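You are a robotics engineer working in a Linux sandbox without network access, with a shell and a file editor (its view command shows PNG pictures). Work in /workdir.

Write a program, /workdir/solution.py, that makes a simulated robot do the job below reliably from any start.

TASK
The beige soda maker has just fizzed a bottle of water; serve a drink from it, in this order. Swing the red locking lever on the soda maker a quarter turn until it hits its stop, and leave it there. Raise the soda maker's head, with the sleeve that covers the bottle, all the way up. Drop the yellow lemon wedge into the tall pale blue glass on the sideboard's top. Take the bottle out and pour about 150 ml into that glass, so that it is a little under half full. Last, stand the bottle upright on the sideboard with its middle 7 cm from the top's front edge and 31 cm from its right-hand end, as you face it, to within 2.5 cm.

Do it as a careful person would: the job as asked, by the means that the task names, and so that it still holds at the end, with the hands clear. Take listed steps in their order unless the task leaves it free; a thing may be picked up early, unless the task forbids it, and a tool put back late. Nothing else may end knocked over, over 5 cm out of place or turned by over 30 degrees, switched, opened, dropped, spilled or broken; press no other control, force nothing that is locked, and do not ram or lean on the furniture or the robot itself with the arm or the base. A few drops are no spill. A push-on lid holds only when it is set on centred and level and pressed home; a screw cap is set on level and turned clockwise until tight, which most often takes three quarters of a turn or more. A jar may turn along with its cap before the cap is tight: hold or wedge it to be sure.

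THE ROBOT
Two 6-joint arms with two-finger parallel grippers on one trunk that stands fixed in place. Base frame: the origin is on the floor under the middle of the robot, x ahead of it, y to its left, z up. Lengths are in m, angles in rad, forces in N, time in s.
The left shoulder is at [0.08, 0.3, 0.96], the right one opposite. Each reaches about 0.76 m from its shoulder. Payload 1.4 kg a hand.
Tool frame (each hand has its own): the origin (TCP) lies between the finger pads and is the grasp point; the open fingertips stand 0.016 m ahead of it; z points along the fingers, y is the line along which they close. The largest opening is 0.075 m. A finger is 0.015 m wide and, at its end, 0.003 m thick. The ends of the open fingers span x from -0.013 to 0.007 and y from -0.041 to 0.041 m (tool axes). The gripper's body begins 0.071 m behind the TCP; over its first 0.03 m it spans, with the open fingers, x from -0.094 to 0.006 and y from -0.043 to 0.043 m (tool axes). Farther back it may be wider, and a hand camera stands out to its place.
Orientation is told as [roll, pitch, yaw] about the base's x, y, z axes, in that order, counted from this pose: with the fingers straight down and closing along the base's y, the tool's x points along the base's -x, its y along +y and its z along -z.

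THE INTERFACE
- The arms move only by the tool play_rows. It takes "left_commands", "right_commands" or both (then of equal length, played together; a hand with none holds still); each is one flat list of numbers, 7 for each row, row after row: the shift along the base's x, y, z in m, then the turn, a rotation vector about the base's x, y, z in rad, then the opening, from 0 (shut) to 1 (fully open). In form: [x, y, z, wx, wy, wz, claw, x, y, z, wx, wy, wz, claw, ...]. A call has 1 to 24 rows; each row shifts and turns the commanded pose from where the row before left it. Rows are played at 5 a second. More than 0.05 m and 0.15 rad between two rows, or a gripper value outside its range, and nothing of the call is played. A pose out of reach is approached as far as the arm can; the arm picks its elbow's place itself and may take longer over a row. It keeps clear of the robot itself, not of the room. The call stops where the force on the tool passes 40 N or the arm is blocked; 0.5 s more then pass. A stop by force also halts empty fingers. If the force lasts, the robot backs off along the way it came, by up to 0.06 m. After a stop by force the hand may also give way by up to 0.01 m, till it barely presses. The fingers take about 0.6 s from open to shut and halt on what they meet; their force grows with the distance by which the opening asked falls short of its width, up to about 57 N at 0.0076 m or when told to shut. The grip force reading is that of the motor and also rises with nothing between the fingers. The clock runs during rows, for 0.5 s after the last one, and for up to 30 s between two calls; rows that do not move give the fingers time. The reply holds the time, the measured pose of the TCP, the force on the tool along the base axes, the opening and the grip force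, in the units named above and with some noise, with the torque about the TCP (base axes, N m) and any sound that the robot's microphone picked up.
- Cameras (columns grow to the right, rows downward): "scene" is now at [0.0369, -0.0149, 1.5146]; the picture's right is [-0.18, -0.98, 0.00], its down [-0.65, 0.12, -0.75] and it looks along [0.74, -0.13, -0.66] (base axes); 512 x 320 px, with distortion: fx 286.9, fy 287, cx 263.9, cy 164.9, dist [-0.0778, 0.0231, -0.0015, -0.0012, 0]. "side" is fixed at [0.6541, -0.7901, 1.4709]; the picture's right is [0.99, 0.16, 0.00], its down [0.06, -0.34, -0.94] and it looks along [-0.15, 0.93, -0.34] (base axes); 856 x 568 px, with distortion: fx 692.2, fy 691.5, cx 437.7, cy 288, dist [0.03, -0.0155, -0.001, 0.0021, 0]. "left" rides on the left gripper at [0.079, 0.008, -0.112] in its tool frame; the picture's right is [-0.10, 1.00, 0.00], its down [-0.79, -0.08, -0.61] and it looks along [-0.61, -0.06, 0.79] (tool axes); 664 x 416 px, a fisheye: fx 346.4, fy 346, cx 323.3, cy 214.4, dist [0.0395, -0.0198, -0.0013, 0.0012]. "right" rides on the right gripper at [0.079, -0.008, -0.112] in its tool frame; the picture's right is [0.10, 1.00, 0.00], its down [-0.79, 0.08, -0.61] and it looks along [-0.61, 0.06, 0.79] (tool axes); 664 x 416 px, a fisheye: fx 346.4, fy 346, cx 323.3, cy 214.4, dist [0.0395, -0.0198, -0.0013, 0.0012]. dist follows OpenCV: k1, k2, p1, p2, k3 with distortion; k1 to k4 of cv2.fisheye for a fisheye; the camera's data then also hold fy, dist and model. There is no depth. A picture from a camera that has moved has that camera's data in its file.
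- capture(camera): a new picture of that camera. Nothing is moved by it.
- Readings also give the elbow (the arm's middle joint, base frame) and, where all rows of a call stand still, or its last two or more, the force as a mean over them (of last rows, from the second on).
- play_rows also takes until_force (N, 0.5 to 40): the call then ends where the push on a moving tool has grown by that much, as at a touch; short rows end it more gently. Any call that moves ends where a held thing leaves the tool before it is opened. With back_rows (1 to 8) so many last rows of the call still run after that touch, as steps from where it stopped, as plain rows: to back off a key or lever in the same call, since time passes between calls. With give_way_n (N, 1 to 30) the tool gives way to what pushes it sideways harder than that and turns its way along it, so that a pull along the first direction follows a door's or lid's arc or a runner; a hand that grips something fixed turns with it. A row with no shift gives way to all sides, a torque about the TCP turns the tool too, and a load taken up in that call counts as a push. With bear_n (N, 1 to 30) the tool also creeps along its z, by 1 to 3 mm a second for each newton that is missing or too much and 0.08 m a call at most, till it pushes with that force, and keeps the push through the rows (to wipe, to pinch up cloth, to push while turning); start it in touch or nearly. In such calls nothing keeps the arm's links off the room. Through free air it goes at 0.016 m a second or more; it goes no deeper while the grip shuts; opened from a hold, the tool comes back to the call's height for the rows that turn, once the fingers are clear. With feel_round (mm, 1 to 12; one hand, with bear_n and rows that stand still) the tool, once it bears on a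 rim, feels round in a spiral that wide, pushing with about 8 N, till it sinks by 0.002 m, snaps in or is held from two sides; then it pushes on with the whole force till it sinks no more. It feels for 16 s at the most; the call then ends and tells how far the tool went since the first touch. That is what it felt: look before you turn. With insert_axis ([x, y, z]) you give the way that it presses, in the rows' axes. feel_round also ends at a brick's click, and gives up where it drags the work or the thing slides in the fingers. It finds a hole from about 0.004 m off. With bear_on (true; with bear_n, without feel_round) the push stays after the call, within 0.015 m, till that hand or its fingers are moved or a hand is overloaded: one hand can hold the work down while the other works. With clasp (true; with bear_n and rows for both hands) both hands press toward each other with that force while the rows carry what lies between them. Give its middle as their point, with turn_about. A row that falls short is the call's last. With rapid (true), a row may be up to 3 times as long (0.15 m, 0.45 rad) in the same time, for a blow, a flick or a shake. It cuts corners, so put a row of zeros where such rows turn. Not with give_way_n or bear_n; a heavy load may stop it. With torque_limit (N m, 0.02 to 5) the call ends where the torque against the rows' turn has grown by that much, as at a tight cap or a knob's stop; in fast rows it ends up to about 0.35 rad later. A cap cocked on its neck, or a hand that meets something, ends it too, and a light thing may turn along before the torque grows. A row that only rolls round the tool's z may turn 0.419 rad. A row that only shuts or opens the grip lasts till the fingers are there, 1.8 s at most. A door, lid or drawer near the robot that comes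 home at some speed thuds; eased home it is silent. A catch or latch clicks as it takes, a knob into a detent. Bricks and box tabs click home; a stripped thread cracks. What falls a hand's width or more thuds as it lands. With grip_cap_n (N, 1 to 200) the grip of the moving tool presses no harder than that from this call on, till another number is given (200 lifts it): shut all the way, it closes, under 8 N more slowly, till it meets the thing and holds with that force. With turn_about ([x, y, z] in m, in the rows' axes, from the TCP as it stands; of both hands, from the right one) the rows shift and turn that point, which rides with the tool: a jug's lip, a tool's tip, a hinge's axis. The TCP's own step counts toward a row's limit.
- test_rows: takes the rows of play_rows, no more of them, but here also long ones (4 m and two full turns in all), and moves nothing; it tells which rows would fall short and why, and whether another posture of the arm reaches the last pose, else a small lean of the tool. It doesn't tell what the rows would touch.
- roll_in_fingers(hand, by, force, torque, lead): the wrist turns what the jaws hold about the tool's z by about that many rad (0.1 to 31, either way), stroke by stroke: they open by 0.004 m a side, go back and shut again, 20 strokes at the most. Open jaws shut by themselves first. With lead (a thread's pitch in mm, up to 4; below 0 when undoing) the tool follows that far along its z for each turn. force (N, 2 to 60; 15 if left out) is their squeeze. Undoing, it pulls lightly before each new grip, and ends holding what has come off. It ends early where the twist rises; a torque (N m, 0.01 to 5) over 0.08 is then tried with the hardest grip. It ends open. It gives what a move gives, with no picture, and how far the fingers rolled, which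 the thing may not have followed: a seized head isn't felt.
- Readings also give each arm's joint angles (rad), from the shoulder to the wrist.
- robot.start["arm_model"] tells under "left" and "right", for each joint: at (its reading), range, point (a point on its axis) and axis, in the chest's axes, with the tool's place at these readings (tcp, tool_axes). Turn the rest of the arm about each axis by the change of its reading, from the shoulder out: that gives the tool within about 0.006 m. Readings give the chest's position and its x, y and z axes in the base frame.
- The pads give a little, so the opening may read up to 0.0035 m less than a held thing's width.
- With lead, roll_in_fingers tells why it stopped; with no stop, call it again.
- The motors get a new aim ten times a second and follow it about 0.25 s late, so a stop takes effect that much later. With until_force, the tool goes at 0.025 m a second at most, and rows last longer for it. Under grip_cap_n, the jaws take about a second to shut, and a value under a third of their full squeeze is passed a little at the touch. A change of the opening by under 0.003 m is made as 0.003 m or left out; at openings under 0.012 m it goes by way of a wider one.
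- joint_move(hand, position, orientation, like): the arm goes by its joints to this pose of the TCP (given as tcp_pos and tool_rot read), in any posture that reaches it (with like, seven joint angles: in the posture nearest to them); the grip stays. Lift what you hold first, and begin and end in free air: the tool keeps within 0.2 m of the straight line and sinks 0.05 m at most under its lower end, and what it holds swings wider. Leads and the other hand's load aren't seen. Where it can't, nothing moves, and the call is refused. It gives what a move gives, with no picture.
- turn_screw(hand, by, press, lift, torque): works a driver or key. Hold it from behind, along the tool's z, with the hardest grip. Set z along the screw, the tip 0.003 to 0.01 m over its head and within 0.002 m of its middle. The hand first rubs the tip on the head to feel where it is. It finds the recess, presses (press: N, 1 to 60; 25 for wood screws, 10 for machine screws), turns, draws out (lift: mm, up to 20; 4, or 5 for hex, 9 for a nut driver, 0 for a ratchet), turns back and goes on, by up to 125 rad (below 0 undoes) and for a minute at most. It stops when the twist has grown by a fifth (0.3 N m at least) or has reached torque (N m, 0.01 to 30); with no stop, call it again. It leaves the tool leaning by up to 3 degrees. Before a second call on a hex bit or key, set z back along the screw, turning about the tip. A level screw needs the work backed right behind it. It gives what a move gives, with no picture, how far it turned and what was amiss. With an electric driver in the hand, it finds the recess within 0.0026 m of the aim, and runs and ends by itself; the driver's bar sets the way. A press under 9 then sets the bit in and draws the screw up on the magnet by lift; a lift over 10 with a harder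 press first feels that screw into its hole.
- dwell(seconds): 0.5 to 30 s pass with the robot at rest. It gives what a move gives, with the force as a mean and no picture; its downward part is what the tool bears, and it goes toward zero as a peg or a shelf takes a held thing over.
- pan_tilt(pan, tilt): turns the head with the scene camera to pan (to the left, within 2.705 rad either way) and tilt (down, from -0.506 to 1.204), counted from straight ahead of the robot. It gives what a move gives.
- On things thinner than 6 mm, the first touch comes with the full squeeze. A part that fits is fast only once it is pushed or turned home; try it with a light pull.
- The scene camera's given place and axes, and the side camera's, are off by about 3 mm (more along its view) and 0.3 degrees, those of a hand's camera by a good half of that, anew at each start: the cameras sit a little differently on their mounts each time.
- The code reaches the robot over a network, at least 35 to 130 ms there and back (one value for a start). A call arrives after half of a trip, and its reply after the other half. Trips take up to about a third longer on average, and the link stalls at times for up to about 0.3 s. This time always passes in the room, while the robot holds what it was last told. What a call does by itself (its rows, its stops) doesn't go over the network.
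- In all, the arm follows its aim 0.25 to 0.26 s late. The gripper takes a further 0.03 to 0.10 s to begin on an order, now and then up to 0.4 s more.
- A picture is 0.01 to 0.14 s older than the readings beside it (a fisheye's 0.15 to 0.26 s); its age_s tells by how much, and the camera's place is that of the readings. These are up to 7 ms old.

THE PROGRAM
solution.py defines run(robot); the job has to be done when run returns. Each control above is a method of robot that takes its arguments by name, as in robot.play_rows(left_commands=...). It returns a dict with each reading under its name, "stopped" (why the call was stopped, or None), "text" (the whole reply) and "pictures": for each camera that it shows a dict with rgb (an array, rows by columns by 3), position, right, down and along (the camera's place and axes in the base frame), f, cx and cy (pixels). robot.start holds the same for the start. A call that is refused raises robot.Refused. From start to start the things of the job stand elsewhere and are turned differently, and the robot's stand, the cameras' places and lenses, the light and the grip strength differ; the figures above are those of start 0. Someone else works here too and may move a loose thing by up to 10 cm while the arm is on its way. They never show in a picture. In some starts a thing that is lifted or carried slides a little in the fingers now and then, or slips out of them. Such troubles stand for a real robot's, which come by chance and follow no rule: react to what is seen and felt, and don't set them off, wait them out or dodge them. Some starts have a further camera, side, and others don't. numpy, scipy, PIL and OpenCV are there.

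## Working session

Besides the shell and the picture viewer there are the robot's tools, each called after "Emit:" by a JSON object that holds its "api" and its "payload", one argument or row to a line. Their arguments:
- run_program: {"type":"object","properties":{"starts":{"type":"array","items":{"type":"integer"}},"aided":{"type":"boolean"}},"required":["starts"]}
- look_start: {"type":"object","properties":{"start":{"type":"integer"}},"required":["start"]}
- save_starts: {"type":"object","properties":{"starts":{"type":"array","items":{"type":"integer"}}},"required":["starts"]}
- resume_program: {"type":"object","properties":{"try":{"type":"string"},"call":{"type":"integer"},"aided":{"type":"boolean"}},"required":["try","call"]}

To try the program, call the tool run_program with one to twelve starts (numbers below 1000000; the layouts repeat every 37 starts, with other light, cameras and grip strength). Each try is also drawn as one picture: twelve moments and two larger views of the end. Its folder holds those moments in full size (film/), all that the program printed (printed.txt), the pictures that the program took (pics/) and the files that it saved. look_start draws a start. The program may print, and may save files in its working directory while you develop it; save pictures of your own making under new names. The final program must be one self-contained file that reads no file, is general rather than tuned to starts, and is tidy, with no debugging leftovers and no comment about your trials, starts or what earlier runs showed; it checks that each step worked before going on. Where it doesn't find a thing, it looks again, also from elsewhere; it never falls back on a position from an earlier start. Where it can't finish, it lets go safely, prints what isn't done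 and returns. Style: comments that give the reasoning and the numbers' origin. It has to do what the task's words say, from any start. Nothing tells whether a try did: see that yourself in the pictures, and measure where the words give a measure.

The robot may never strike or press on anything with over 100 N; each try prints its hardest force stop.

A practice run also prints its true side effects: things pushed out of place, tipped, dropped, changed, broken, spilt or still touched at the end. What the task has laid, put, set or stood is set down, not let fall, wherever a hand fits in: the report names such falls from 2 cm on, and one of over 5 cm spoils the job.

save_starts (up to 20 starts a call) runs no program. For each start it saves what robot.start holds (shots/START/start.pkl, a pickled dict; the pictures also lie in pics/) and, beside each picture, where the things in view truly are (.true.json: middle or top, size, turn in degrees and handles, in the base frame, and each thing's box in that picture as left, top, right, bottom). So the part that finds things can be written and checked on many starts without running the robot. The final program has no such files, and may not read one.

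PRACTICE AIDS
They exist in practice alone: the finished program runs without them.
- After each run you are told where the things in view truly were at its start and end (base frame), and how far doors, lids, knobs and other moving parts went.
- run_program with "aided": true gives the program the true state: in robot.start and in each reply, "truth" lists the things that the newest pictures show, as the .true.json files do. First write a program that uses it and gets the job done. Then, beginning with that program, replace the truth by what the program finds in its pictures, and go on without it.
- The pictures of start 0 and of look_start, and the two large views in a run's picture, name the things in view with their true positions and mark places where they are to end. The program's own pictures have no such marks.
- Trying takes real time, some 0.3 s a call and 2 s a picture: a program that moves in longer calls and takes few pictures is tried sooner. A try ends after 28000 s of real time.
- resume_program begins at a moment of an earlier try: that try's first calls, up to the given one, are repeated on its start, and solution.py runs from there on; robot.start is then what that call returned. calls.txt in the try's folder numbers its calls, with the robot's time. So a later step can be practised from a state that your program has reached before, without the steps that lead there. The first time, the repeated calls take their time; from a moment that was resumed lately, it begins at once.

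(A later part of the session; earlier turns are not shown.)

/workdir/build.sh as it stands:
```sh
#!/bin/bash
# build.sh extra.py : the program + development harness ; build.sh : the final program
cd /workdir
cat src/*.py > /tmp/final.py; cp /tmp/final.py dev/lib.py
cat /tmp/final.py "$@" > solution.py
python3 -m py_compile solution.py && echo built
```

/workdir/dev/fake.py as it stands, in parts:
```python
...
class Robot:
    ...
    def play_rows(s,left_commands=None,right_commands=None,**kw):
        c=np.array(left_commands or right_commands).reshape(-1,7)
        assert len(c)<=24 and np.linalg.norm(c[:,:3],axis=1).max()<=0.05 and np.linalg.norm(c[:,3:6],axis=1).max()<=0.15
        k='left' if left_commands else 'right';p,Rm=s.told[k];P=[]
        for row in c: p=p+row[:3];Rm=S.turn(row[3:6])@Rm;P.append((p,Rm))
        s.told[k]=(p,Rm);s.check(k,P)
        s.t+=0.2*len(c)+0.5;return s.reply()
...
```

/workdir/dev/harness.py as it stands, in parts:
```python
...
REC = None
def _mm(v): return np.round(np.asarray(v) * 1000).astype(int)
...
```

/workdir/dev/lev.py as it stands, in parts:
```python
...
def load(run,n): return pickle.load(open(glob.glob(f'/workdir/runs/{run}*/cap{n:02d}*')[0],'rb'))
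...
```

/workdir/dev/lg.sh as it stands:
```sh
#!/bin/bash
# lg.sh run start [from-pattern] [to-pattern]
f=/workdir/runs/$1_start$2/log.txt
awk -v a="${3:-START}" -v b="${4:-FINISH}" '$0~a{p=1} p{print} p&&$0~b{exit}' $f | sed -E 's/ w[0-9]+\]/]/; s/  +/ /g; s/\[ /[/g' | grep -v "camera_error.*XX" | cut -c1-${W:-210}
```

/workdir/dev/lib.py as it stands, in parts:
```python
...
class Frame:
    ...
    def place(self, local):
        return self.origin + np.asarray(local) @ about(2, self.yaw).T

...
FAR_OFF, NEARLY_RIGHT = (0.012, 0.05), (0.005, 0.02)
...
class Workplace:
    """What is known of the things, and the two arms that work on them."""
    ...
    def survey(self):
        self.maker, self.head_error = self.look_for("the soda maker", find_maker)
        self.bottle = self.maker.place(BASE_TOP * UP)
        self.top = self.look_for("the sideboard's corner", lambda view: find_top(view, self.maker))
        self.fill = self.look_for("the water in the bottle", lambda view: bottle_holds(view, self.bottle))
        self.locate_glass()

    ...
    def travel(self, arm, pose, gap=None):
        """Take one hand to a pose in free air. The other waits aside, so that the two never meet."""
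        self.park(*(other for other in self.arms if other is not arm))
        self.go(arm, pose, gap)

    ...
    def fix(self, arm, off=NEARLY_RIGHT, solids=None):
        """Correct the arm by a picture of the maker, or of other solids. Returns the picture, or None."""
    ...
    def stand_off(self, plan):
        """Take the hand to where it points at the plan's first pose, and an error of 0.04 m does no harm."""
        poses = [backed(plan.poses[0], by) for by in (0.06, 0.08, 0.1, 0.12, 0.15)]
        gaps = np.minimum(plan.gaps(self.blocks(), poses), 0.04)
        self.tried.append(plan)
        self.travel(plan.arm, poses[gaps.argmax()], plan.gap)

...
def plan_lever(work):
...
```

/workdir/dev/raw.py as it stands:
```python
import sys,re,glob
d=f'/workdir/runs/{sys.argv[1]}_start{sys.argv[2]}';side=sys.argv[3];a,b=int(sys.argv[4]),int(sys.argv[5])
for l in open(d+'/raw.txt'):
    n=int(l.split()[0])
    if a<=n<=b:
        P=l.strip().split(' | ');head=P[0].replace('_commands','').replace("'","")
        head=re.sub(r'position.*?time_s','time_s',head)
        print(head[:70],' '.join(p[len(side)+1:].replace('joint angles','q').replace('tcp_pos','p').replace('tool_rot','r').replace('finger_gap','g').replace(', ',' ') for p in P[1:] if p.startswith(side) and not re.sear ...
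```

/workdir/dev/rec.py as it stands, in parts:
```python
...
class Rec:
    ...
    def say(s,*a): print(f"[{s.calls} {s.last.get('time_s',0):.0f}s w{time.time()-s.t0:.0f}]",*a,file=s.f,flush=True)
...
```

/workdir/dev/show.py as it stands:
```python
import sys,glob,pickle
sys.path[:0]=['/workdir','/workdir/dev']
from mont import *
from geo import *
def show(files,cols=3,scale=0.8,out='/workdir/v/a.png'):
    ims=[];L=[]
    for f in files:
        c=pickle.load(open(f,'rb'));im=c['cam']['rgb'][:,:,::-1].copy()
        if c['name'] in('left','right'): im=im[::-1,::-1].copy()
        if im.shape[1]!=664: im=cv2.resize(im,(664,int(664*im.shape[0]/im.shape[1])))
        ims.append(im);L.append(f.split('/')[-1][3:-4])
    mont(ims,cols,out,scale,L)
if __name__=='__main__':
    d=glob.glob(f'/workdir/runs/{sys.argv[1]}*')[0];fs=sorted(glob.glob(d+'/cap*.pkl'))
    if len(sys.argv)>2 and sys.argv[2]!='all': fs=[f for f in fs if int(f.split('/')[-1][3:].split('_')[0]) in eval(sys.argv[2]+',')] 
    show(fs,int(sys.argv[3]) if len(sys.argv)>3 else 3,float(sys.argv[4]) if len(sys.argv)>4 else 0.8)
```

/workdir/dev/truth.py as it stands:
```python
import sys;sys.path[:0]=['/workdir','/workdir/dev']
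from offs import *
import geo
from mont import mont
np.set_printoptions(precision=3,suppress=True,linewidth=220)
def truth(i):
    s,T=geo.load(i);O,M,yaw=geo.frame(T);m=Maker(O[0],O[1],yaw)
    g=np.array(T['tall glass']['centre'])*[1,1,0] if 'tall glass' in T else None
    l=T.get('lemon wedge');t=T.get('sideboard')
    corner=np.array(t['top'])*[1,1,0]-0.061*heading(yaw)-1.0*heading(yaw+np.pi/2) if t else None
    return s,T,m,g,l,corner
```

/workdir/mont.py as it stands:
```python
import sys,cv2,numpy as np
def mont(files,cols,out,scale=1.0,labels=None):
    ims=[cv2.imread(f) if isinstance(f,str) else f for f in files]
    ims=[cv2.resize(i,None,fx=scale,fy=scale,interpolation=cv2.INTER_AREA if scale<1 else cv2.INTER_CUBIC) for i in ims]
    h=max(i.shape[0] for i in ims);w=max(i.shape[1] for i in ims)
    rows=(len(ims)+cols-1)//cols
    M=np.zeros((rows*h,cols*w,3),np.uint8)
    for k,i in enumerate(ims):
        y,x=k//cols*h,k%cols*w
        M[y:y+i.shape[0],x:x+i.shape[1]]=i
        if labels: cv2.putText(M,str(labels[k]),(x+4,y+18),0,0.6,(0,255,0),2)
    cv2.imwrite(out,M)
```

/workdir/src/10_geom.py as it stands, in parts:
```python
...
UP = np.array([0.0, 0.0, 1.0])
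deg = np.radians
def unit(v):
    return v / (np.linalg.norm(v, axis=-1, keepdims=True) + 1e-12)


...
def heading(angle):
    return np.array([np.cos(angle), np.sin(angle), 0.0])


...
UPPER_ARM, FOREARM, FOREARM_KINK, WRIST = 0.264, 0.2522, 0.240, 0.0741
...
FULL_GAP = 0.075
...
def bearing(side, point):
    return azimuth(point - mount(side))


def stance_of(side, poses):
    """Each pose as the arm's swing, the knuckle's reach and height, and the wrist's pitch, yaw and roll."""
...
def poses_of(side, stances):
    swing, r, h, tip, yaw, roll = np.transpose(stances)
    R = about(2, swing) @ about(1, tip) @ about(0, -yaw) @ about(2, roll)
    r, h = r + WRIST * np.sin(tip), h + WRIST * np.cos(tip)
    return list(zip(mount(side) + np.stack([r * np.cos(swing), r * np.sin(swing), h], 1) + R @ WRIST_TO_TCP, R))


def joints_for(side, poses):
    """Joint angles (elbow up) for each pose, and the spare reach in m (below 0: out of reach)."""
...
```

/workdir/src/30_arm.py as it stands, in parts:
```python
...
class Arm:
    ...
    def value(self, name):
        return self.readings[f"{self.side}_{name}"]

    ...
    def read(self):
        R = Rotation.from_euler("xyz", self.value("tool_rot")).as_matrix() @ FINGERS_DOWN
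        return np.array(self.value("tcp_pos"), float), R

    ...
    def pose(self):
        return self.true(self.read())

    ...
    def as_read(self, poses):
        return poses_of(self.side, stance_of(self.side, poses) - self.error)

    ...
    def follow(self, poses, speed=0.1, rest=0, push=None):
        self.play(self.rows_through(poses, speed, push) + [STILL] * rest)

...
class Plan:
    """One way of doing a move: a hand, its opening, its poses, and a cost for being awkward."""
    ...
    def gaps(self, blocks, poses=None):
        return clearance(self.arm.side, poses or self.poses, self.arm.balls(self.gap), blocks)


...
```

```bash
cd /workdir; python3 dev/raw.py 036 11 left 4 18; python3 - <<'E'
import pickle,json
s=pickle.load(open('/workdir/shots/11/start.pkl','rb'))
print(json.dumps(s['arm_model']['left'],default=lambda a:a.tolist())[:1800])
E
cat dev/offs.py; cat /tmp/lay.py
```

```text
4 capture {camera: scene} taken 
5 play_rows {right: 2} time_s: 4.4 p: [0.401 0.2971 0.8945] r: [-0.007 -0.007 -0.012] force: [-0.1 0.0 -0.1] g: 0.0751 q: [0.005 0.464 0.0 1.59 1.08 1.564 -0.005]
6 play_rows {right: 12} time_s: 7.4 p: [0.401 0.2971 0.8945] r: [-0.007 -0.007 -0.012] force: [1.1 0.1 0.9] g: 0.0751 q: [0.005 0.464 0.0 1.59 1.08 1.564 -0.005]
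7 play_rows {left: 23} time_s: 12.9 p: [0.5771 0.0894 1.1569] r: [1.941 -0.002 -1.904] force: [-3.1 2.9 1.2] g: 0.0751 q: [0.515 0.412 0.0 1.951 -1.168 1.742 -1.635] joints allow a turn about the tool's z of: [0.349 -3.491]
8 capture {camera: left} taken 
9 play_rows {left: 11} time_s: 16.5 p: [0.7161 0.0543 1.1794] r: [1.852 -0.009 -1.902] force: [-13.0 6.4 -2.1] g: 0.0751 q: [0.449 0.869 0.0 1.011 -0.592 1.684 -1.595] joints allow a turn about the tool's z of: [0.349 -3.491]
10 capture {camera: left} taken 
11 play_rows {left: 9} time_s: 19.8 p: [0.7466 0.0432 1.1811] r: [1.825 -0.007 -1.89] force: [-7.5 3.5 -1.3] g: 0.0751 q: [0.445 1.107 0.0 0.536 -0.33 1.695 -1.595] joints allow a turn about the tool's z of: [0.349 -3.491]
12 play_rows {left: 1} time_s: 20.7 p: [0.7415 0.046 1.1972] r: [1.883 -0.024 -1.899] force: [-5.1 2.9 -1.7] g: 0.0751 q: [0.443 1.082 0.0 0.569 -0.393 1.689 -1.583] joints allow a turn about the tool's z of: [0.349 -3.491]
13 play_rows {left: 1} time_s: 21.4 p: [0.7439 0.0452 1.193] r: [1.866 -0.016 -1.892] force: [-8.3 4.6 -1.7] g: 0.0751 q: [0.445 1.1 0.0 0.534 -0.36 1.693 -1.592] joints allow a turn about the tool's z of: [0.349 -3.491]
14 play_rows {left: 1} time_s: 22.3 p: [0.7414 0.0463 1.1904] r: [1.846 -0.014 -1.892] force: [-11.6 4.9 -4.9] g: 0.0751 q: [0.445 1.059 0.0 0.606 -0.372 1.695 -1.592] joints allow a turn about the tool's z of: [0.349 -3.491]
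15 play_rows {left: 12} time_s: 25.6 p: [0.7505 0.0484 1.1967] r: [1.878 -0.017 -1.898] force: [2.7 -1.2 -0.1] g: 0.0749 q: [0.433 1.215 0.0 0.304 -0.257 1.679 -1.587] joints allow a turn about the tool's z of: [0.349 -3.491]
16 play_rows {left: 15} time_s: 29.7 p: [0.6971 0.0614 1.1482] r: [1.827 -0.011 -1.894] force: [-5.6 3.9 -2.6] g: 0.0751 q: [0.454 0.785 0.0 1.262 -0.737 1.7 -1.595] joints allow a turn about the tool's z of: [0.349 -3.491] stopped in row 15 (left hand): the arm was blocked; the commanded pose is now the measured one
17 play_rows {left: 7} time_s: 31.7 p: [0.6244 0.083 1.1315] r: [1.853 -0.014 -1.894] force: [4.3 -1.7 -0.6] g: 0.0751 q: [0.482 0.548 0.0 1.761 -1.025 1.728 -1.602] joints allow a turn about the tool's z of: [0.349 -3.491]
18 play_rows {left: 7} time_s: 34.4 p: [0.5494 0.106 1.1108] r: [1.864 -0.01 -1.894] force: [4.1 -2.2 -1.9] g: 0.0751 q: [0.52 0.36 0.0 2.168 -1.255 1.763 -1.618] joints allow a turn about the tool's z of: [0.349 -3.491]
{"at": [0.00489, 0.46461, 0.0, 1.58999, 1.07966, 1.56399, -0.00593], "range": [[-2.58309, 3.01942], [-1.53589, 2.05949], [0.0, 0.0], [0.03491, 3.05433], [-1.53589, 1.53589], [0.03491, 3.10669], [-2.05949, 2.05949]], "point": [[0.06, 0.3, -0.0409], [0.08, 0.2999, 0.0], [0.08, 0.2999, 0.0], [0.1983, 0.2993, 0.236], [0.4431, 0.2981, 0.1752], [0.4831, 0.2979, 0.1015], [0.4439, 0.2979, 0.0659]], "axis": [[0.0, 0.0, -1.0], [0.0049, 1.0, 0.0], [0.0, 0.0, 0.0], [0.0049, 1.0, 0.0], [0.0049, 1.0, 0.0], [1.0, -0.0049, 0.0073], [-0.0073, 0.0068, 1.0]], "slides": [false, false, false, false, false, false, false], "tcp": [0.4008, 0.2974, -0.0654], "tool_axes": [[-0.9999, 0.0109, -0.0074], [0.0109, 0.9999, -0.0068], [0.0073, -0.0068, -1.0]]}
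import sys,pickle,glob;sys.path[:0]=['/workdir','/workdir/dev']
from lib import *
np.set_printoptions(precision=1,suppress=True,linewidth=200)
def maker_of(T):
    c=T['soda maker catch'];h=T['soda maker head'];d=np.array(c['pivot'][:2])-h['handles'][0][:2]
    yaw=np.arctan2(d[1],d[0])-np.arctan2(-0.058,0.114)
    if abs(wrap(4*yaw+np.pi)%np.pi)<0.04 or abs(wrap(4*yaw+np.pi)%np.pi)>np.pi-0.04: yaw=deg(45*round(np.degrees(yaw)/45))
    o=np.array(c['pivot'])-about(2,yaw)@PIVOT
    m=Maker(o[0],o[1],yaw);m.lever=deg(c['now']);m.lift=0.135-h['now'];return m
class Fake:
    def __init__(s,c): s.c=c
    def capture(s,camera): return {'pictures':{camera:s.c['cam']}}
def arm_of(c): return Arm(Fake(c),dict(c['read']),c['name'])
if __name__=='__main__':
  out=[]
  for f in sorted(glob.glob('/workdir/runs/*/cap*_left_*.pkl')+glob.glob('/workdir/runs/*/cap*_right_*.pkl')):
    c=pickle.load(open(f,'rb'))
    if 'soda maker head' not in c['T'] or 'soda maker catch' not in c['T']: continue
    try: a=arm_of(c);m=maker_of(c['T'])
    except Exception as e: continue
    v=a.look();D=m.solids()
    fit=seek(v,lambda x:as_seen(D,v.eye,x),np.zeros(6),np.r_[[0.015]*3,[0.05]*3],70)
    if fit.score<0.56 or len(fit.hits)<200: continue
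    a.learn(v,fit.x);q,qt=joints_for(a.side,[a.read(),a.pose()])[0]
    out.append((f.split('/')[-2].split('start')[1],a.side,q,a.read(),a.pose(),np.array(a.value('force')),f))
    print(f.split('/')[-2][:3],out[-1][0],a.side[0],f.split('_')[-1][:-4].ljust(7),round(fit.score,2),'q',np.degrees(q).round(0),'d',np.degrees(qt-q),'sh',a.shift*1000,flush=True)
  pickle.dump(out,open('/tmp/offs.pkl','wb'))
import sys;sys.path[:0]=['/workdir','/workdir/dev']
from truth import *
for i in range(37):
    s,T,m,g,l,c=truth(i)
    goal=T.get('goal of soda bottle')
    f=lambda p:'   None    ' if p is None else '%5.2f %5.2f'%tuple(p[:2])
    print('%2d'%i,'yaw %4d'%round(np.degrees(m.yaw)),'maker',f(m.origin),'glass',f(g),'loc',f(None if g is None else m.local(g)),'lemon',f(l and l['centre']),'loc',f(l and m.local(l['centre'])),l and round((l['yaw']-np.degrees(m.yaw)+90)%180-90),'corner',f(None if c is None else m.local(c)),'side' in s['pictures'], [round(np.linalg.norm((m.origin-mount(k))[:2]),2) for k in SIDE],g is not None and [round(np.linalg.norm((g-mount(k))[:2]),2) for k in SIDE])
print(T.keys())
```

View /workdir/runs/036_start11/film.png

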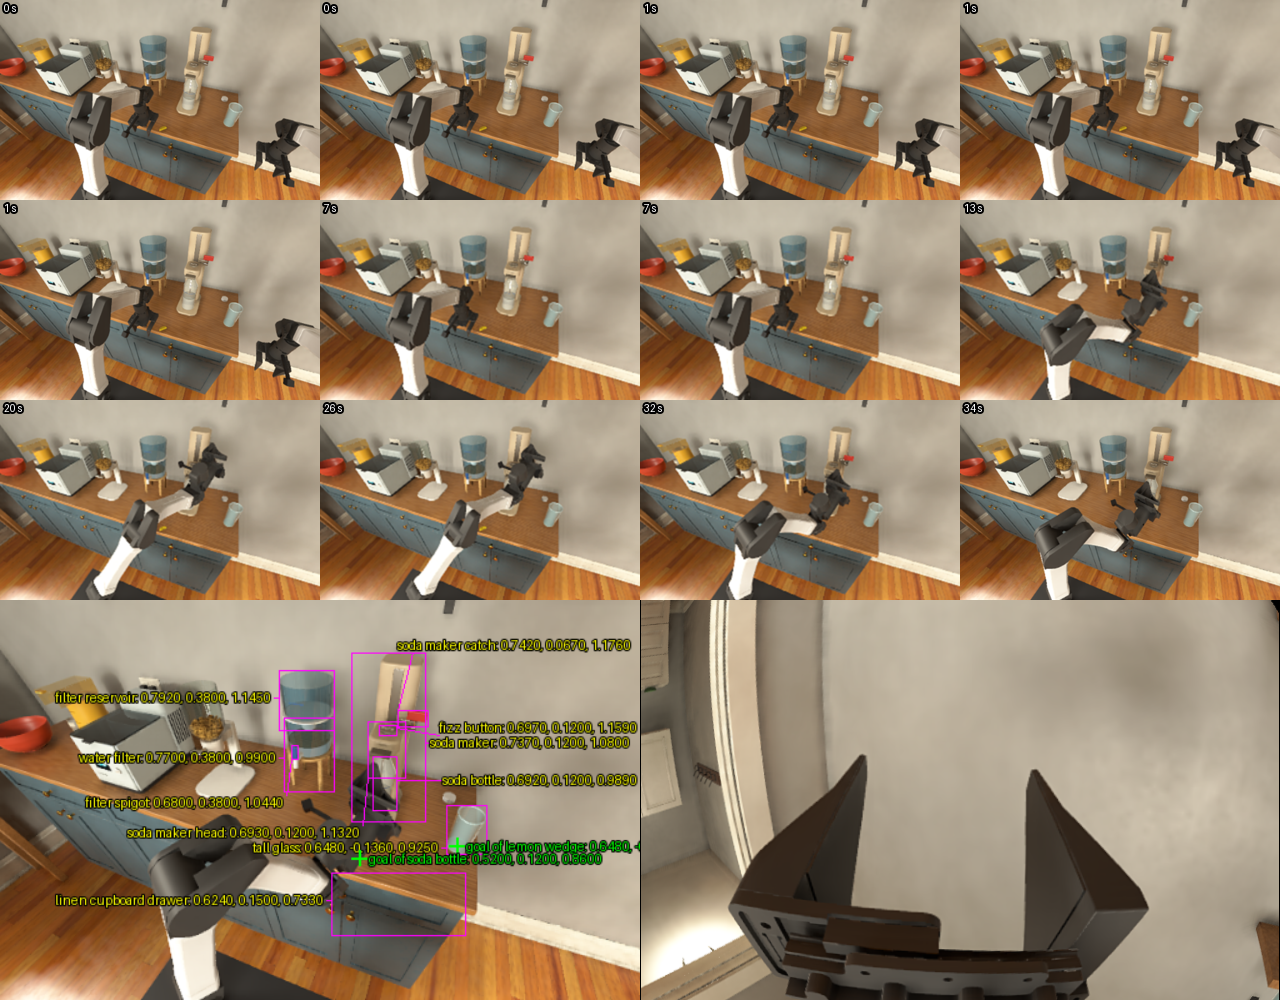

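```bash
cd /workdir; cat > dev/extra.py <<'E'
def _run(robot):
    work = Workplace(robot); work.survey()
    plan = plan_lever(work)
    work.stand_off(plan)
    arm = plan.arm
    work.fix(arm, FAR_OFF)
    p, R = plan.poses[0]
    side = heading(bearing(arm.side, p) - np.pi / 2)
    st = stance_of(arm.side, arm.as_read([(p + 0.05 * side, R)]))[0]
    L = UPPER_ARM + FOREARM
    def report(tag):
        work.fix(arm, FAR_OFF); work.fix(arm)
        q, qt = joints_for(arm.side, [arm.read(), arm.pose()])[0]
        print(tag, 'q', np.round(arm.value('joint angles'), 3), 'err mm', _mm(arm.error[1:3]), 'deg', np.degrees(arm.error[[0, 3, 4, 5]]).round(1), 'true spare', _mm(joints_for(arm.side, [arm.pose()])[1]), 'dq', np.degrees(qt - q).round(1))
    for spare in (0.06, 0.03, 0.015, 0.007, 0.003, 0.0008):
        s = st.copy(); s[1] = 0.02 + np.sqrt((L - spare) ** 2 - s[2] ** 2)
        e, arm.error = arm.error, np.zeros(6)
        arm.follow(poses_of(arm.side, [s]), 0.05, rest=3)
        arm.error = e
        report(spare)
    d = unit(heading(s[0]) * (s[1] - 0.02) + s[2] * UP)
    for k in range(3):
        r = robot.play_rows(**{arm.side + '_commands': [*(0.005 * d), 0, 0, 0, arm.opening] * 3 + [0, 0, 0, 0, 0, 0, arm.opening] * 3})
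        arm.readings.update(r)
        print([l for l in r['text'].splitlines() if 'short' in l or 'stop' in l])
        report(f'beyond {k}')
E
./build.sh dev/harness.py
```

```text
built
```

Emit:
{"api": "run_program", "payload": {
  "starts": [11],
  "aided": true
}}

```text
start 11: the program ran to its end; ended at 36 s after 35 calls; force stops 0; side effects: none; picture: runs/037_start11/film.png
truly, at the start (base frame, m): soda maker catch middle [0.742, 0.067, 1.176], turned to 0.0 degrees (shut 0.0, open 90.0); soda maker head middle [0.693, 0.12, 1.132], slid to 0.135 (shut 0.0, open 0.138); lemon wedge middle [0.481, 0.21, 0.867], turned -44.0 degrees; tall glass middle [0.648, -0.136, 0.925], turned -67.0 degrees; soda bottle middle [0.692, 0.12, 0.989], turned 180.0 degrees; sideboard top [0.511, 0.81, 0.86], turned -180.0 degrees; linen cupboard drawer middle [0.624, 0.15, 0.733], slid to 0.0 (shut 0.0, open 0.304); filter spigot middle [0.68, 0.38, 1.044], turned to 0.0 degrees (shut 0.0, open 60.0); water filter middle [0.77, 0.38, 0.99], turned -90.0 degrees; fizz button middle [0.697, 0.12, 1.159], slid to -0.0 (shut 0.0, open 0.003); dispenser knob middle [0.606, 0.67, 1.026], turned to 0.0 degrees (shut 0.0, open 360.0)
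truly, at the end (base frame, m): soda maker catch middle [0.742, 0.067, 1.176], turned to 0.0 degrees (shut 0.0, open 90.0); soda maker head middle [0.693, 0.12, 1.132], slid to 0.135 (shut 0.0, open 0.138); lemon wedge middle [0.481, 0.21, 0.867], turned -44.0 degrees; tall glass middle [0.648, -0.136, 0.925], turned -67.0 degrees; soda bottle middle [0.692, 0.12, 0.989], turned 180.0 degrees; sideboard top [0.511, 0.81, 0.86], turned -180.0 degrees; fizz button middle [0.697, 0.12, 1.159], slid to -0.0 (shut 0.0, open 0.003); soda maker middle [0.737, 0.12, 1.08], turned -90.0 degrees; tall glass middle [0.814, 0.032, 1.565], turned -98.0 degrees; tall glass middle [0.815, 0.139, 1.565], turned -81.0 degrees; lid middle [0.85, -0.1, 0.868], turned -180.0 degrees; filter reservoir middle [0.792, 0.38, 1.145], turned -90.0 degrees; filter spigot middle [0.68, 0.38, 1.044], turned to 0.0 degrees (shut 0.0, open 60.0)
truly, parts that move: soda maker catch turns from 0 (shut) to 90 (open) degrees: 0 at the start, 0 to 0 on the way, 0 at the end; soda maker head slides from 0 (shut) to 138 (open) mm: 135 at the start, 135 to 135 on the way, 135 at the end; linen cupboard drawer slides from 0 (shut) to 304 (open) mm: 0 at the start, 0 to 0 on the way, 0 at the end; filter spigot turns from 0 (shut) to 60 (open) degrees: 0 at the start, 0 to 0 on the way, 0 at the end; fizz button slides from 0 (shut) to 3 (open) mm: -0 at the start, -0 to -0 on the way, -0 at the end; dispenser knob turns from 0 (shut) to 360 (open) degrees: 0 at the start, 0 to 0 on the way, 0 at the end
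0.06 q [ 0.527  0.724  0.     1.223 -0.668  1.759 -1.625] err mm [-17   1] deg [-1.3 -6.1  1.   1.4] true spare [41] dq [ 1.3 -4.3  6.9 -8.7  1.  -1.4]
0.03 q [ 0.531  0.888  0.     0.934 -0.545  1.765 -1.625] err mm [-21   2] deg [-1.3 -5.5  0.9  1.6] true spare [41] dq [  1.3  -6.5  11.1 -10.1   0.9  -1.6]
0.015 q [ 0.531  1.002  0.     0.728 -0.454  1.765 -1.625] err mm [-22  -1] deg [-1.3 -6.   0.9  1.6] true spare [36] dq [  1.3  -8.2  15.4 -13.2   0.9  -1.6]
0.007 q [ 0.531  1.089  0.     0.548 -0.361  1.765 -1.625] err mm [-25  -4] deg [-1.3 -6.3  0.8  1.5] true spare [31] dq [  1.3 -11.5  22.4 -17.3   0.8  -1.5]
0.003 q [ 0.531  1.148  0.     0.464 -0.318  1.765 -1.625] err mm [-29  -7] deg [-1.3 -6.3  0.8  1.9] true spare [33] dq [  1.3 -14.2  28.6 -20.7   0.8  -1.9]
0.0008 q [ 0.531  1.216  0.     0.361 -0.262  1.765 -1.625] err mm [-38  -4] deg [-1.3 -7.4  0.8  1.8] true spare [38] dq [  1.3 -19.4  37.8 -25.9   0.8  -1.8]
['left hand out of reach, approached as far as the arm can: row 1 (row 1: the arm is stretched; short by 0.004 m and 0.0 rad)']
beyond 0 q [ 0.531  1.21   0.     0.297 -0.248  1.763 -1.625] err mm [-34 -13] deg [-1.4 -1.5  1.2  1.9] true spare [37] dq [  1.4 -18.8  38.9 -21.6   1.2  -1.9]
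['left hand out of reach, approached as far as the arm can: row 1 (row 1: the arm is stretched; short by 0.005 m and 0.0 rad)']
beyond 1 q [ 0.531  1.218  0.     0.298 -0.239  1.763 -1.625] err mm [-20   9] deg [-1.3 -4.3  1.1  0.8] true spare [16] dq [  1.3 -14.   25.4 -15.6   1.1  -0.8]
['left hand out of reach, approached as far as the arm can: row 1 (row 1: the arm is stretched; short by 0.006 m and 0.0 rad)']
beyond 2 q [ 0.531  1.218  0.     0.29  -0.239  1.763 -1.625] err mm [-18   6] deg [-1.5 -5.1  1.6  1.3] true spare [15] dq [  1.5 -14.   25.8 -16.9   1.6  -1.3]
 w122
```

```bash
cd /workdir; dev/lg.sh 037 11 | grep -E "camera_error|learn" | cut -c1-150; python3 dev/show.py 037_start11 "7,11,15,17,19,21" 3 0.7
```

```text
[8 11s] camera_error score 0.71 n 382 shift [-30 4 14] turn [-1.6 -5.3 0.1]
[8 11s] learn l cap 5 moved [-34 5 24] total [-34 5 24] [-1.6 -5.3 0.1] at [543 94 1182]
[10 16s] camera_error score 0.77 n 179 shift [5 0 -2] turn [-0.6 0. -0. ]
[10 16s] learn l cap 6 moved [5 1 -1] total [-28 3 24] [-2.1 -5.3 0. ] at [642 33 1216]
[11 16s] camera_error score 0.76 n 179 shift [0 0 -1] turn [-0.1 -0.2 0.1]
[11 16s] learn l cap 7 moved [0 0 0] total [-28 2 24] [-2.2 -5.5 0.1] at [642 33 1216]
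[13 18s] camera_error score 0.85 n 129 shift [-3 2 1] turn [0.5 0.4 -0.1]
[13 18s] learn l cap 8 moved [-3 2 -1] total [-31 4 23] [-1.8 -5. 0. ] at [667 17 1216]
[14 18s] camera_error score 0.85 n 129 shift [0 0 0] turn [0.1 -0. 0. ]
[14 18s] learn l cap 9 moved [0 0 0] total [-31 4 23] [-1.7 -5.1 0. ] at [667 17 1216]
[16 21s] camera_error score 0.86 n 119 shift [-1 0 -3] turn [-0.3 -0.5 -0. ]
[16 21s] learn l cap 10 moved [-2 0 -1] total [-33 4 22] [-2. -5.5 0. ] at [679 8 1213]
[17 21s] camera_error score 0.86 n 118 shift [0 0 0] turn [0.1 0. 0. ]
[17 21s] learn l cap 11 moved [0 0 0] total [-33 4 22] [-2. -5.5 0. ] at [679 8 1213]
[19 24s] camera_error score 0.83 n 115 shift [-3 2 -2] turn [-0.2 -0.2 -0.1]
[19 24s] learn l cap 12 moved [-3 2 -2] total [-36 6 20] [-2.2 -5.6 -0.1] at [683 6 1215]
[20 24s] camera_error score 0.84 n 114 shift [0 0 0] turn [0. -0.1 0.1]
[20 24s] learn l cap 13 moved [0 0 0] total [-36 6 20] [-2.2 -5.7 -0. ] at [683 6 1214]
[22 27s] camera_error score 0.88 n 121 shift [-4 2 -1] turn [0.3 -0.6 0.2]
[22 27s] learn l cap 14 moved [-4 2 0] total [-39 7 20] [-1.9 -6.3 0.2] at [686 4 1202]
[23 27s] camera_error score 0.87 n 121 shift [0 0 -1] turn [0. 0.5 -0.1]
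[23 27s] learn l cap 15 moved [0 0 -2] total [-39 7 18] [-1.8 -5.9 0.1] at [686 4 1200]
[25 30s] camera_error score 0.85 n 118 shift [-8 5 17] turn [-1.7 -2.1 -0.1]
[25 30s] learn l cap 16 moved [-9 6 23] total [-48 13 41] [-3.5 -8. 0. ] at [683 6 1211]
[26 30s] camera_error score 0.89 n 125 shift [-1 0 -12] turn [1.1 1.2 0. ]
[26 30s] learn l cap 17 moved [0 0 -16] total [-48 12 25] [-2.5 -6.8 0. ] at [683 6 1195]
[28 32s] camera_error score 0.80 n 118 shift [4 -3 -12] turn [2.5 3.9 0.3]
[28 32s] learn l cap 18 moved [7 -5 -22] total [-43 9 3] [0. -2.9 0.3] at [680 7 1204]
[29 32s] camera_error score 0.83 n 121 shift [4 -2 -7] turn [0.6 1.2 -0. ]
[29 32s] learn l cap 19 moved [4 -3 -9] total [-38 6 -7] [0.6 -1.7 0.3] at [684 4 1195]
[31 34s] camera_error score 0.79 n 110 shift [11 -6 11] turn [-1.2 -0.3 -0.3]
[31 34s] learn l cap 20 moved [10 -6 14] total [-28 0 7] [-0.6 -2. -0. ] at [697 -3 1200]
[32 34s] camera_error score 0.84 n 101 shift [0 0 13] turn [-1.2 -1.8 -0. ]
[32 34s] learn l cap 21 moved [-1 1 18] total [-29 1 25] [-1.8 -3.7 -0.1] at [697 -3 1218]
[34 36s] camera_error score 0.85 n 98 shift [-1 -1 0] turn [-0.1 -0.6 0.4]
[34 36s] learn l cap 22 moved [-1 0 1] total [-29 1 26] [-1.9 -4.3 0.3] at [695 -2 1223]
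[35 36s] camera_error score 0.86 n 98 shift [0 0 0] turn [-0. -0.2 0.2]
[35 36s] learn l cap 23 moved [0 0 0] total [-29 1 26] [-1.9 -4.5 0.5] at [695 -2 1223]
```

View /workdir/v/a.png

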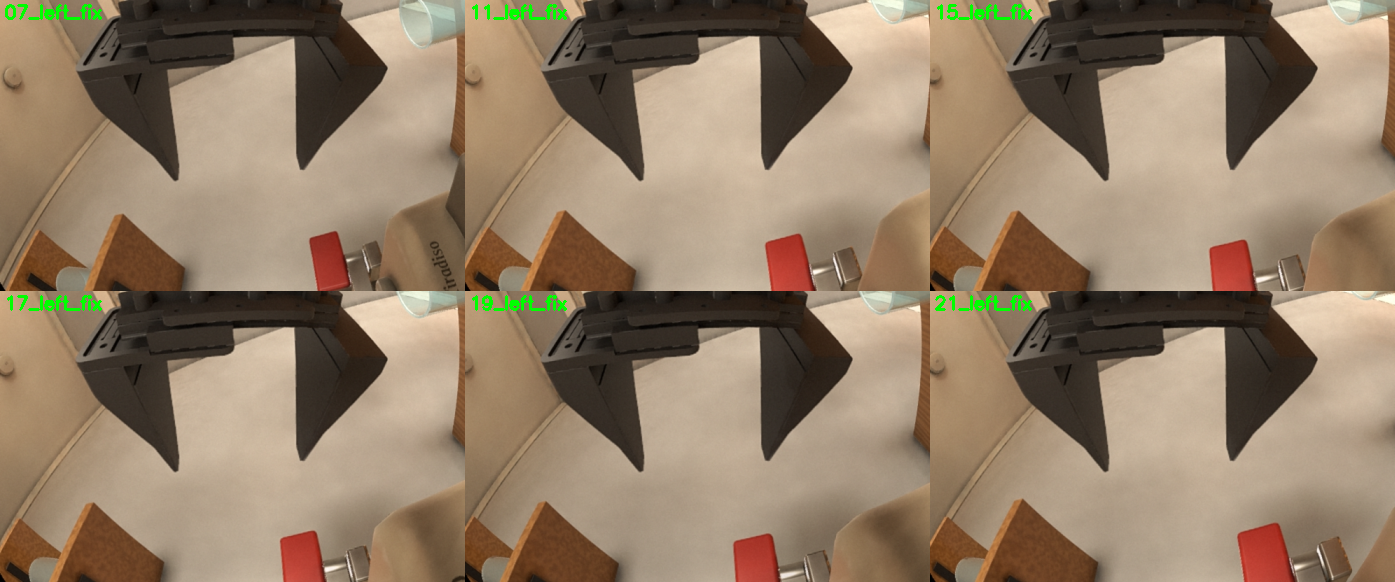

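```bash
cd /workdir/dev; cat > t_dls.py <<'E'
import sys;sys.path[:0]=['/workdir','/workdir/dev']
from offs import *
L=UPPER_ARM+FOREARM
def lin(side,read,true,lam=0.0124):
    q,qt=joints_for(side,[read,true])[0];d=qt-q
    a,b=q[1],q[1]+q[2]-FOREARM_KINK
    J=np.array([[UPPER_ARM*np.cos(a)+FOREARM*np.cos(b),FOREARM*np.cos(b)],[-UPPER_ARM*np.sin(a)-FOREARM*np.sin(b),-FOREARM*np.sin(b)]])
    return q,d,J@d[1:3]
for s in sys.argv[1:]:
    R=pickle.load(open(f'/workdir/runs/{s}/refit.pk','rb'))
    for r in sorted(R,key=lambda r:r['side']):
        if r['held']: continue
        q,d,e=lin(r['side'],r['read'],r['true'])
        print(s[9:],r['side'][0],r['n'],'bend %.2f tip %3.0f q5 %4.0f roll %4.0f'%(q[2]-0.24,np.degrees(q[1:4].sum()),np.degrees(q[3]),np.degrees(q[5])),'e',(r['err'][1:3]*1000).round(),'lin',(e*1000).round(),'sw,tip,yaw,roll',np.degrees(r['err'][[0,3,4,5]]).round(1))
E
python3 t_dls.py 036_start{0,2,11,14,23} | cut -c1-130
```

```text
0 l 5 bend 1.75 tip  65 q5  -71 roll -101 e [-12.   1.] lin [-12.   1.] sw,tip,yaw,roll [ 0.4 -0.1 -1.6 -1.1]
0 l 6 bend 1.03 tip  67 q5  -48 roll -100 e [-9. -0.] lin [-9. -0.] sw,tip,yaw,roll [ 0.3 -0.2 -2.  -1.2]
0 l 7 bend 1.19 tip  67 q5  -53 roll -101 e [-10.  -1.] lin [-10.  -1.] sw,tip,yaw,roll [ 0.7 -0.5 -2.6 -2. ]
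0 l 8 bend 1.50 tip  90 q5  -12 roll   -2 e [-6. -2.] lin [-6. -2.] sw,tip,yaw,roll [ 0.2 -0.6 -1.1 -0.8]
0 l 9 bend 0.88 tip  91 q5   -3 roll   -1 e [-3. -1.] lin [-3. -1.] sw,tip,yaw,roll [ 0.2 -0.2 -0.9 -0.7]
0 l 10 bend 1.20 tip  90 q5  -10 roll   -1 e [-5. -2.] lin [-5. -2.] sw,tip,yaw,roll [ 0.5 -0.4 -1.3 -0.8]
0 l 14 bend 1.83 tip  91 q5  -26 roll   89 e [-7. -2.] lin [-7. -2.] sw,tip,yaw,roll [ 0.2 -0.5 -1.1 -0.8]
0 l 15 bend 1.70 tip  91 q5  -25 roll   90 e [-6. -3.] lin [-6. -3.] sw,tip,yaw,roll [ 0.2 -0.8 -1.2 -0.7]
0 l 16 bend 1.51 tip  90 q5   -2 roll   89 e [-7. -5.] lin [-7. -4.] sw,tip,yaw,roll [ 0.5 -1.  -1.7 -0.6]
0 l 20 bend 1.96 tip 121 q5   10 roll   -0 e [-7.  1.] lin [-7.  1.] sw,tip,yaw,roll [ 1.9 -0.4 -2.8 -0.3]
0 l 28 bend 1.02 tip 116 q5   12 roll   -1 e [-5. -4.] lin [-5. -4.] sw,tip,yaw,roll [ 0.8 -0.6 -1.4 -0.3]
0 r 11 bend 1.27 tip  90 q5  -25 roll  -90 e [-8. -2.] lin [-8. -1.] sw,tip,yaw,roll [ 0.7 -1.7 -1.1 -2.8]
0 r 12 bend 0.79 tip  92 q5  -12 roll  -87 e [-8.  0.] lin [-7.  0.] sw,tip,yaw,roll [ 0.6 -1.4 -0.6 -3.3]
0 r 13 bend 1.06 tip  92 q5  -18 roll  -87 e [-7. -1.] lin [-6. -1.] sw,tip,yaw,roll [ 1.  -1.5 -0.8 -3.1]
0 r 31 bend 1.31 tip  84 q5  -39 roll    3 e [-1. -1.] lin [-1. -1.] sw,tip,yaw,roll [ 1.4 -2.2 -2.4 -3.4]
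0 r 32 bend 1.01 tip  85 q5  -31 roll    4 e [-2. -0.] lin [-2. -0.] sw,tip,yaw,roll [ 1.5 -2.1 -2.5 -3.5]
2 l 5 bend 1.77 tip  66 q5  -71 roll -102 e [ 1. -0.] lin [ 1. -0.] sw,tip,yaw,roll [-0.8  2.2  2.1  5. ]
2 l 6 bend 1.17 tip  64 q5  -53 roll  -94 e [ 7. -4.] lin [ 7. -3.] sw,tip,yaw,roll [-1.3  1.5  2.7  5.3]
2 l 7 bend 1.31 tip  65 q5  -57 roll  -94 e [ 5. -3.] lin [ 5. -3.] sw,tip,yaw,roll [-0.8  1.7  2.1  4.3]
2 l 8 bend 1.56 tip  88 q5  -13 roll    4 e [ 6. -4.] lin [ 6. -4.] sw,tip,yaw,roll [-1.6  2.   3.1  5. ]
2 l 9 bend 0.99 tip  88 q5   -7 roll    5 e [ 8. -3.] lin [ 8. -3.] sw,tip,yaw,roll [-1.5  2.2  3.2  5.1]
2 l 10 bend 1.27 tip  88 q5  -12 roll    5 e [ 6. -4.] lin [ 6. -4.] sw,tip,yaw,roll [-0.9  2.1  2.1  5. ]
2 l 11 bend 1.18 tip  88 q5  -25 roll  -85 e [ 4. -6.] lin [ 4. -6.] sw,tip,yaw,roll [-0.6  0.7  1.8  6.1]
2 l 12 bend 0.78 tip  89 q5  -14 roll  -84 e [ 5. -5.] lin [ 5. -5.] sw,tip,yaw,roll [-1.1  1.2  2.2  5.7]
2 l 13 bend 0.97 tip  89 q5  -19 roll  -85 e [ 5. -6.] lin [ 5. -6.] sw,tip,yaw,roll [-0.7  1.2  2.   5.8]
2 l 14 bend 1.85 tip  89 q5  -25 roll   96 e [ 5. -4.] lin [ 5. -4.] sw,tip,yaw,roll [-1.5  1.9  2.7  5. ]
2 l 15 bend 1.75 tip  88 q5  -27 roll   95 e [ 6. -5.] lin [ 6. -5.] sw,tip,yaw,roll [-1.4  1.8  2.6  5.1]
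2 l 16 bend 1.55 tip  88 q5   -3 roll   95 e [ 5. -7.] lin [ 5. -6.] sw,tip,yaw,roll [-1.3  1.5  2.6  5.2]
2 l 20 bend 1.46 tip 146 q5   40 roll  -47 e [ 9. -5.] lin [ 9. -5.] sw,tip,yaw,roll [-0.8  2.3  1.9  5. ]
2 l 23 bend 1.25 tip 124 q5   25 roll    4 e [ 6. -5.] lin [ 6. -5.] sw,tip,yaw,roll [-0.7  2.3  2.4  5.5]
2 l 24 bend 1.54 tip 107 q5  -11 roll    4 e [ 7. -5.] lin [ 7. -5.] sw,tip,yaw,roll [-0.8  2.2  2.6  5.3]
2 l 26 bend 1.85 tip  80 q5  -52 roll    4 e [ 5. -6.] lin [ 5. -6.] sw,tip,yaw,roll [-1.3  2.   3.1  4.8]
2 l 27 bend 1.70 tip  80 q5  -49 roll    5 e [ 5. -7.] lin [ 5. -7.] sw,tip,yaw,roll [-1.6  1.6  2.9  4.9]
11 l 5 bend 1.71 tip  68 q5  -67 roll  -94 e [-30.   3.] lin [-30.   5.] sw,tip,yaw,roll [-1.8 -5.8  0.8  1.8]
11 l 6 bend 0.77 tip  74 q5  -34 roll  -91 e [-32.   3.] lin [-29.   5.] sw,tip,yaw,roll [-1.3 -5.3 -0.4  1.5]
14 r 5 bend 1.44 tip  68 q5  -55 roll   34 e [17. -4.] lin [17. -3.] sw,tip,yaw,roll [-0.   4.2 -1.8 -0. ]
14 r 6 bend 1.27 tip  64 q5  -52 roll   33 e [17. -4.] lin [18. -3.] sw,tip,yaw,roll [-0.1  4.1 -1.8  0.2]
14 r 7 bend 1.32 tip  64 q5  -55 roll   32 e [17. -4.] lin [17. -4.] sw,tip,yaw,roll [ 0.3  4.2 -1.9 -0.3]
14 r 8 bend 1.66 tip  74 q5  -48 roll  -60 e [15.  2.] lin [15.  2.] sw,tip,yaw,roll [ 0.3  4.7 -2.7 -0.5]
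14 r 9 bend 1.13 tip  73 q5  -38 roll  -60 e [14. -1.] lin [14. -0.] sw,tip,yaw,roll [ 0.2  4.7 -2.8 -0.7]
14 r 10 bend 1.39 tip  73 q5  -46 roll  -60 e [14.  1.] lin [15.  2.] sw,tip,yaw,roll [ 0.3  5.2 -2.6 -0.7]
14 r 11 bend 1.37 tip  84 q5  -35 roll  -88 e [13. -1.] lin [13. -1.] sw,tip,yaw,roll [ 1.   4.3 -3.3  0.1]
14 r 12 bend 0.98 tip  85 q5  -24 roll  -90 e [14. -1.] lin [14. -0.] sw,tip,yaw,roll [ 0.7  4.6 -3.3 -0.2]
14 r 13 bend 1.19 tip  86 q5  -27 roll  -89 e [13. -2.] lin [13. -2.] sw,tip,yaw,roll [ 1.   4.4 -3.3  0. ]
14 r 14 bend 1.74 tip  75 q5  -52 roll   84 e [14. -6.] lin [14. -5.] sw,tip,yaw,roll [ 0.1  4.  -2.6 -0.6]
14 r 15 bend 1.64 tip  75 q5  -49 roll   86 e [14. -5.] lin [14. -5.] sw,tip,yaw,roll [ 0.7  3.9 -3.  -0.7]
14 r 16 bend 1.59 tip  75 q5  -32 roll   85 e [15. -6.] lin [15. -5.] sw,tip,yaw,roll [ 0.1  3.9 -2.6 -0.6]
14 r 20 bend 1.32 tip 130 q5   21 roll   34 e [11. -5.] lin [11. -5.] sw,tip,yaw,roll [-0.7  3.3 -1.5 -1.7]
14 r 24 bend 1.90 tip  76 q5  -68 roll    3 e [14.  2.] lin [14.  2.] sw,tip,yaw,roll [ 0.3  4.7 -1.9 -0.6]
14 r 26 bend 1.65 tip  77 q5  -52 roll   -0 e [15. -1.] lin [15. -0.] sw,tip,yaw,roll [ 0.1  4.4 -2.7 -0.4]
14 r 27 bend 1.40 tip  77 q5  -47 roll    0 e [15. -3.] lin [15. -2.] sw,tip,yaw,roll [ 0.3  4.4 -2.8 -0.6]
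23 l 11 bend 1.75 tip  91 q5  -26 roll   90 e [-28.  -1.] lin [-28.   1.] sw,tip,yaw,roll [-3.1 -6.2  3.5  0.2]
23 l 12 bend 1.45 tip  96 q5  -17 roll   91 e [-28.  -1.] lin [-27.  -0.] sw,tip,yaw,roll [-2.4 -6.2  2.9  0.1]
23 l 13 bend 1.32 tip  95 q5    2 roll   90 e [-28.  -3.] lin [-28.  -2.] sw,tip,yaw,roll [-3.3 -6.6  3.7  0.3]
23 r 5 bend 1.45 tip  68 q5  -55 roll    4 e [12. -2.] lin [12. -2.] sw,tip,yaw,roll [ 0.   4.1 -0.8 -3.2]
23 r 6 bend 1.36 tip  64 q5  -56 roll    7 e [11. -3.] lin [12. -3.] sw,tip,yaw,roll [-0.1  3.8 -0.4 -3. ]
23 r 7 bend 1.40 tip  64 q5  -59 roll    7 e [12. -3.] lin [12. -2.] sw,tip,yaw,roll [ 0.3  4.2 -0.7 -3.3]
23 r 8 bend 1.54 tip  86 q5  -34 roll  -87 e [11. -5.] lin [11. -5.] sw,tip,yaw,roll [-0.1  3.5 -0.4 -2.4]
23 r 9 bend 1.21 tip  86 q5  -28 roll  -87 e [12. -3.] lin [12. -3.] sw,tip,yaw,roll [-0.6  3.8  0.1 -2.6]
23 r 10 bend 1.39 tip  86 q5  -30 roll  -87 e [12. -5.] lin [12. -4.] sw,tip,yaw,roll [-0.4  3.7  0.1 -2.4]
23 r 20 bend 1.23 tip 123 q5   30 roll    5 e [12. -5.] lin [12. -5.] sw,tip,yaw,roll [-0.5  3.5  0.6 -3.2]
23 r 21 bend 2.06 tip  78 q5  -68 roll    4 e [11. -0.] lin [11.  0.] sw,tip,yaw,roll [ 0.1  4.  -0.2 -3. ]
23 r 23 bend 1.69 tip  78 q5  -52 roll    2 e [12. -1.] lin [12. -1.] sw,tip,yaw,roll [-0.5  4.   0.  -2.7]
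23 r 24 bend 1.43 tip  78 q5  -46 roll    2 e [11. -2.] lin [12. -2.] sw,tip,yaw,roll [-0.5  4.  -0.1 -2.9]
```

```bash
cd /workdir; cat > dev/extra.py <<'E'
def _run(robot):
    work = Workplace(robot); work.survey()
    L = UPPER_ARM + FOREARM
    x0, y0, _ = work.maker.origin
    side = {(69, 12): 'left'}.get((round(x0 * 100), round(y0 * 100)))
    for arm in work.arms[:1] if work.maker.origin[1] > 0.1 else work.arms:
        def at(s, lean, bend):
            span = np.sqrt(UPPER_ARM ** 2 + FOREARM ** 2 + 2 * UPPER_ARM * FOREARM * np.cos(bend))
            s = np.array(s); s[1:3] = 0.02 + span * np.sin(lean), span * np.cos(lean)
            return poses_of(arm.side, [s])[0]
        plans = []
        c = work.maker.place([0.05, 0, 1.1])
        for sw, lean, tip, yaw in itertools.product(deg(np.arange(-60, 61, 6)), deg([50, 58, 66]), deg([110, 125]), deg(np.arange(-60, 61, 15))):
            s = [bearing(arm.side, c) + sw, 0, 0, tip, yaw, 0]
            p, R = at(s, lean, 0.05)
            eye = p + R @ [0.079, 0, -0.112]
            cost = np.arccos(unit(c - eye) @ R @ [-0.61, 0, 0.79]) + 4 * abs(np.linalg.norm(c - eye) - 0.25)
            plans.append(Plan(arm, FULL_GAP, [at(s, lean, 1.3), at(s, lean, 0.7), (p, R)], cost, s=s, lean=lean))
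        blocks = work.blocks()
        plan = next(p for p in sorted(plans, key=lambda p: p.cost) if p.gaps(blocks).min() > 0.06 and arm.spare(p.poses[:2]).min() > 0.02)
        work.travel(arm, plan.poses[0], FULL_GAP)
        work.fix(arm, FAR_OFF)
        for bend in (1.3, 0.8, 0.6, 0.45, 0.35, 0.27, 0.2, 0.13, 0.06, 0.02, 0.2, 0.35, 0.6):
            e, arm.error = arm.error, np.zeros(6)
            arm.follow([at(plan.s, plan.lean, bend)], 0.05, rest=6)
            arm.error = e
            ok = work.fix(arm, FAR_OFF) and work.fix(arm)
            s, st = stance_of(arm.side, [arm.read(), arm.pose()])
            q, qt = joints_for(arm.side, [arm.read(), arm.pose()])[0]
            REC.say('DATA', arm.side[0], bend, bool(ok), 'read bend %.3f' % (arm.value('joint angles')[3] - 0.24), 'spare %.1f true %.1f' % tuple(1000 * (L - np.hypot(k[1] - 0.02, k[2])) for k in (s, st)),
                    'across %.1f' % (500 * (np.arctan2(st[2], st[1] - 0.02) - np.arctan2(s[2], s[1] - 0.02))), 'tip %.1f' % np.degrees(arm.error[3]), 'true bend %.2f' % (qt[2] - 0.24))
        arm.error = np.zeros(6)
E
./build.sh dev/harness.py
```

```text
built
```

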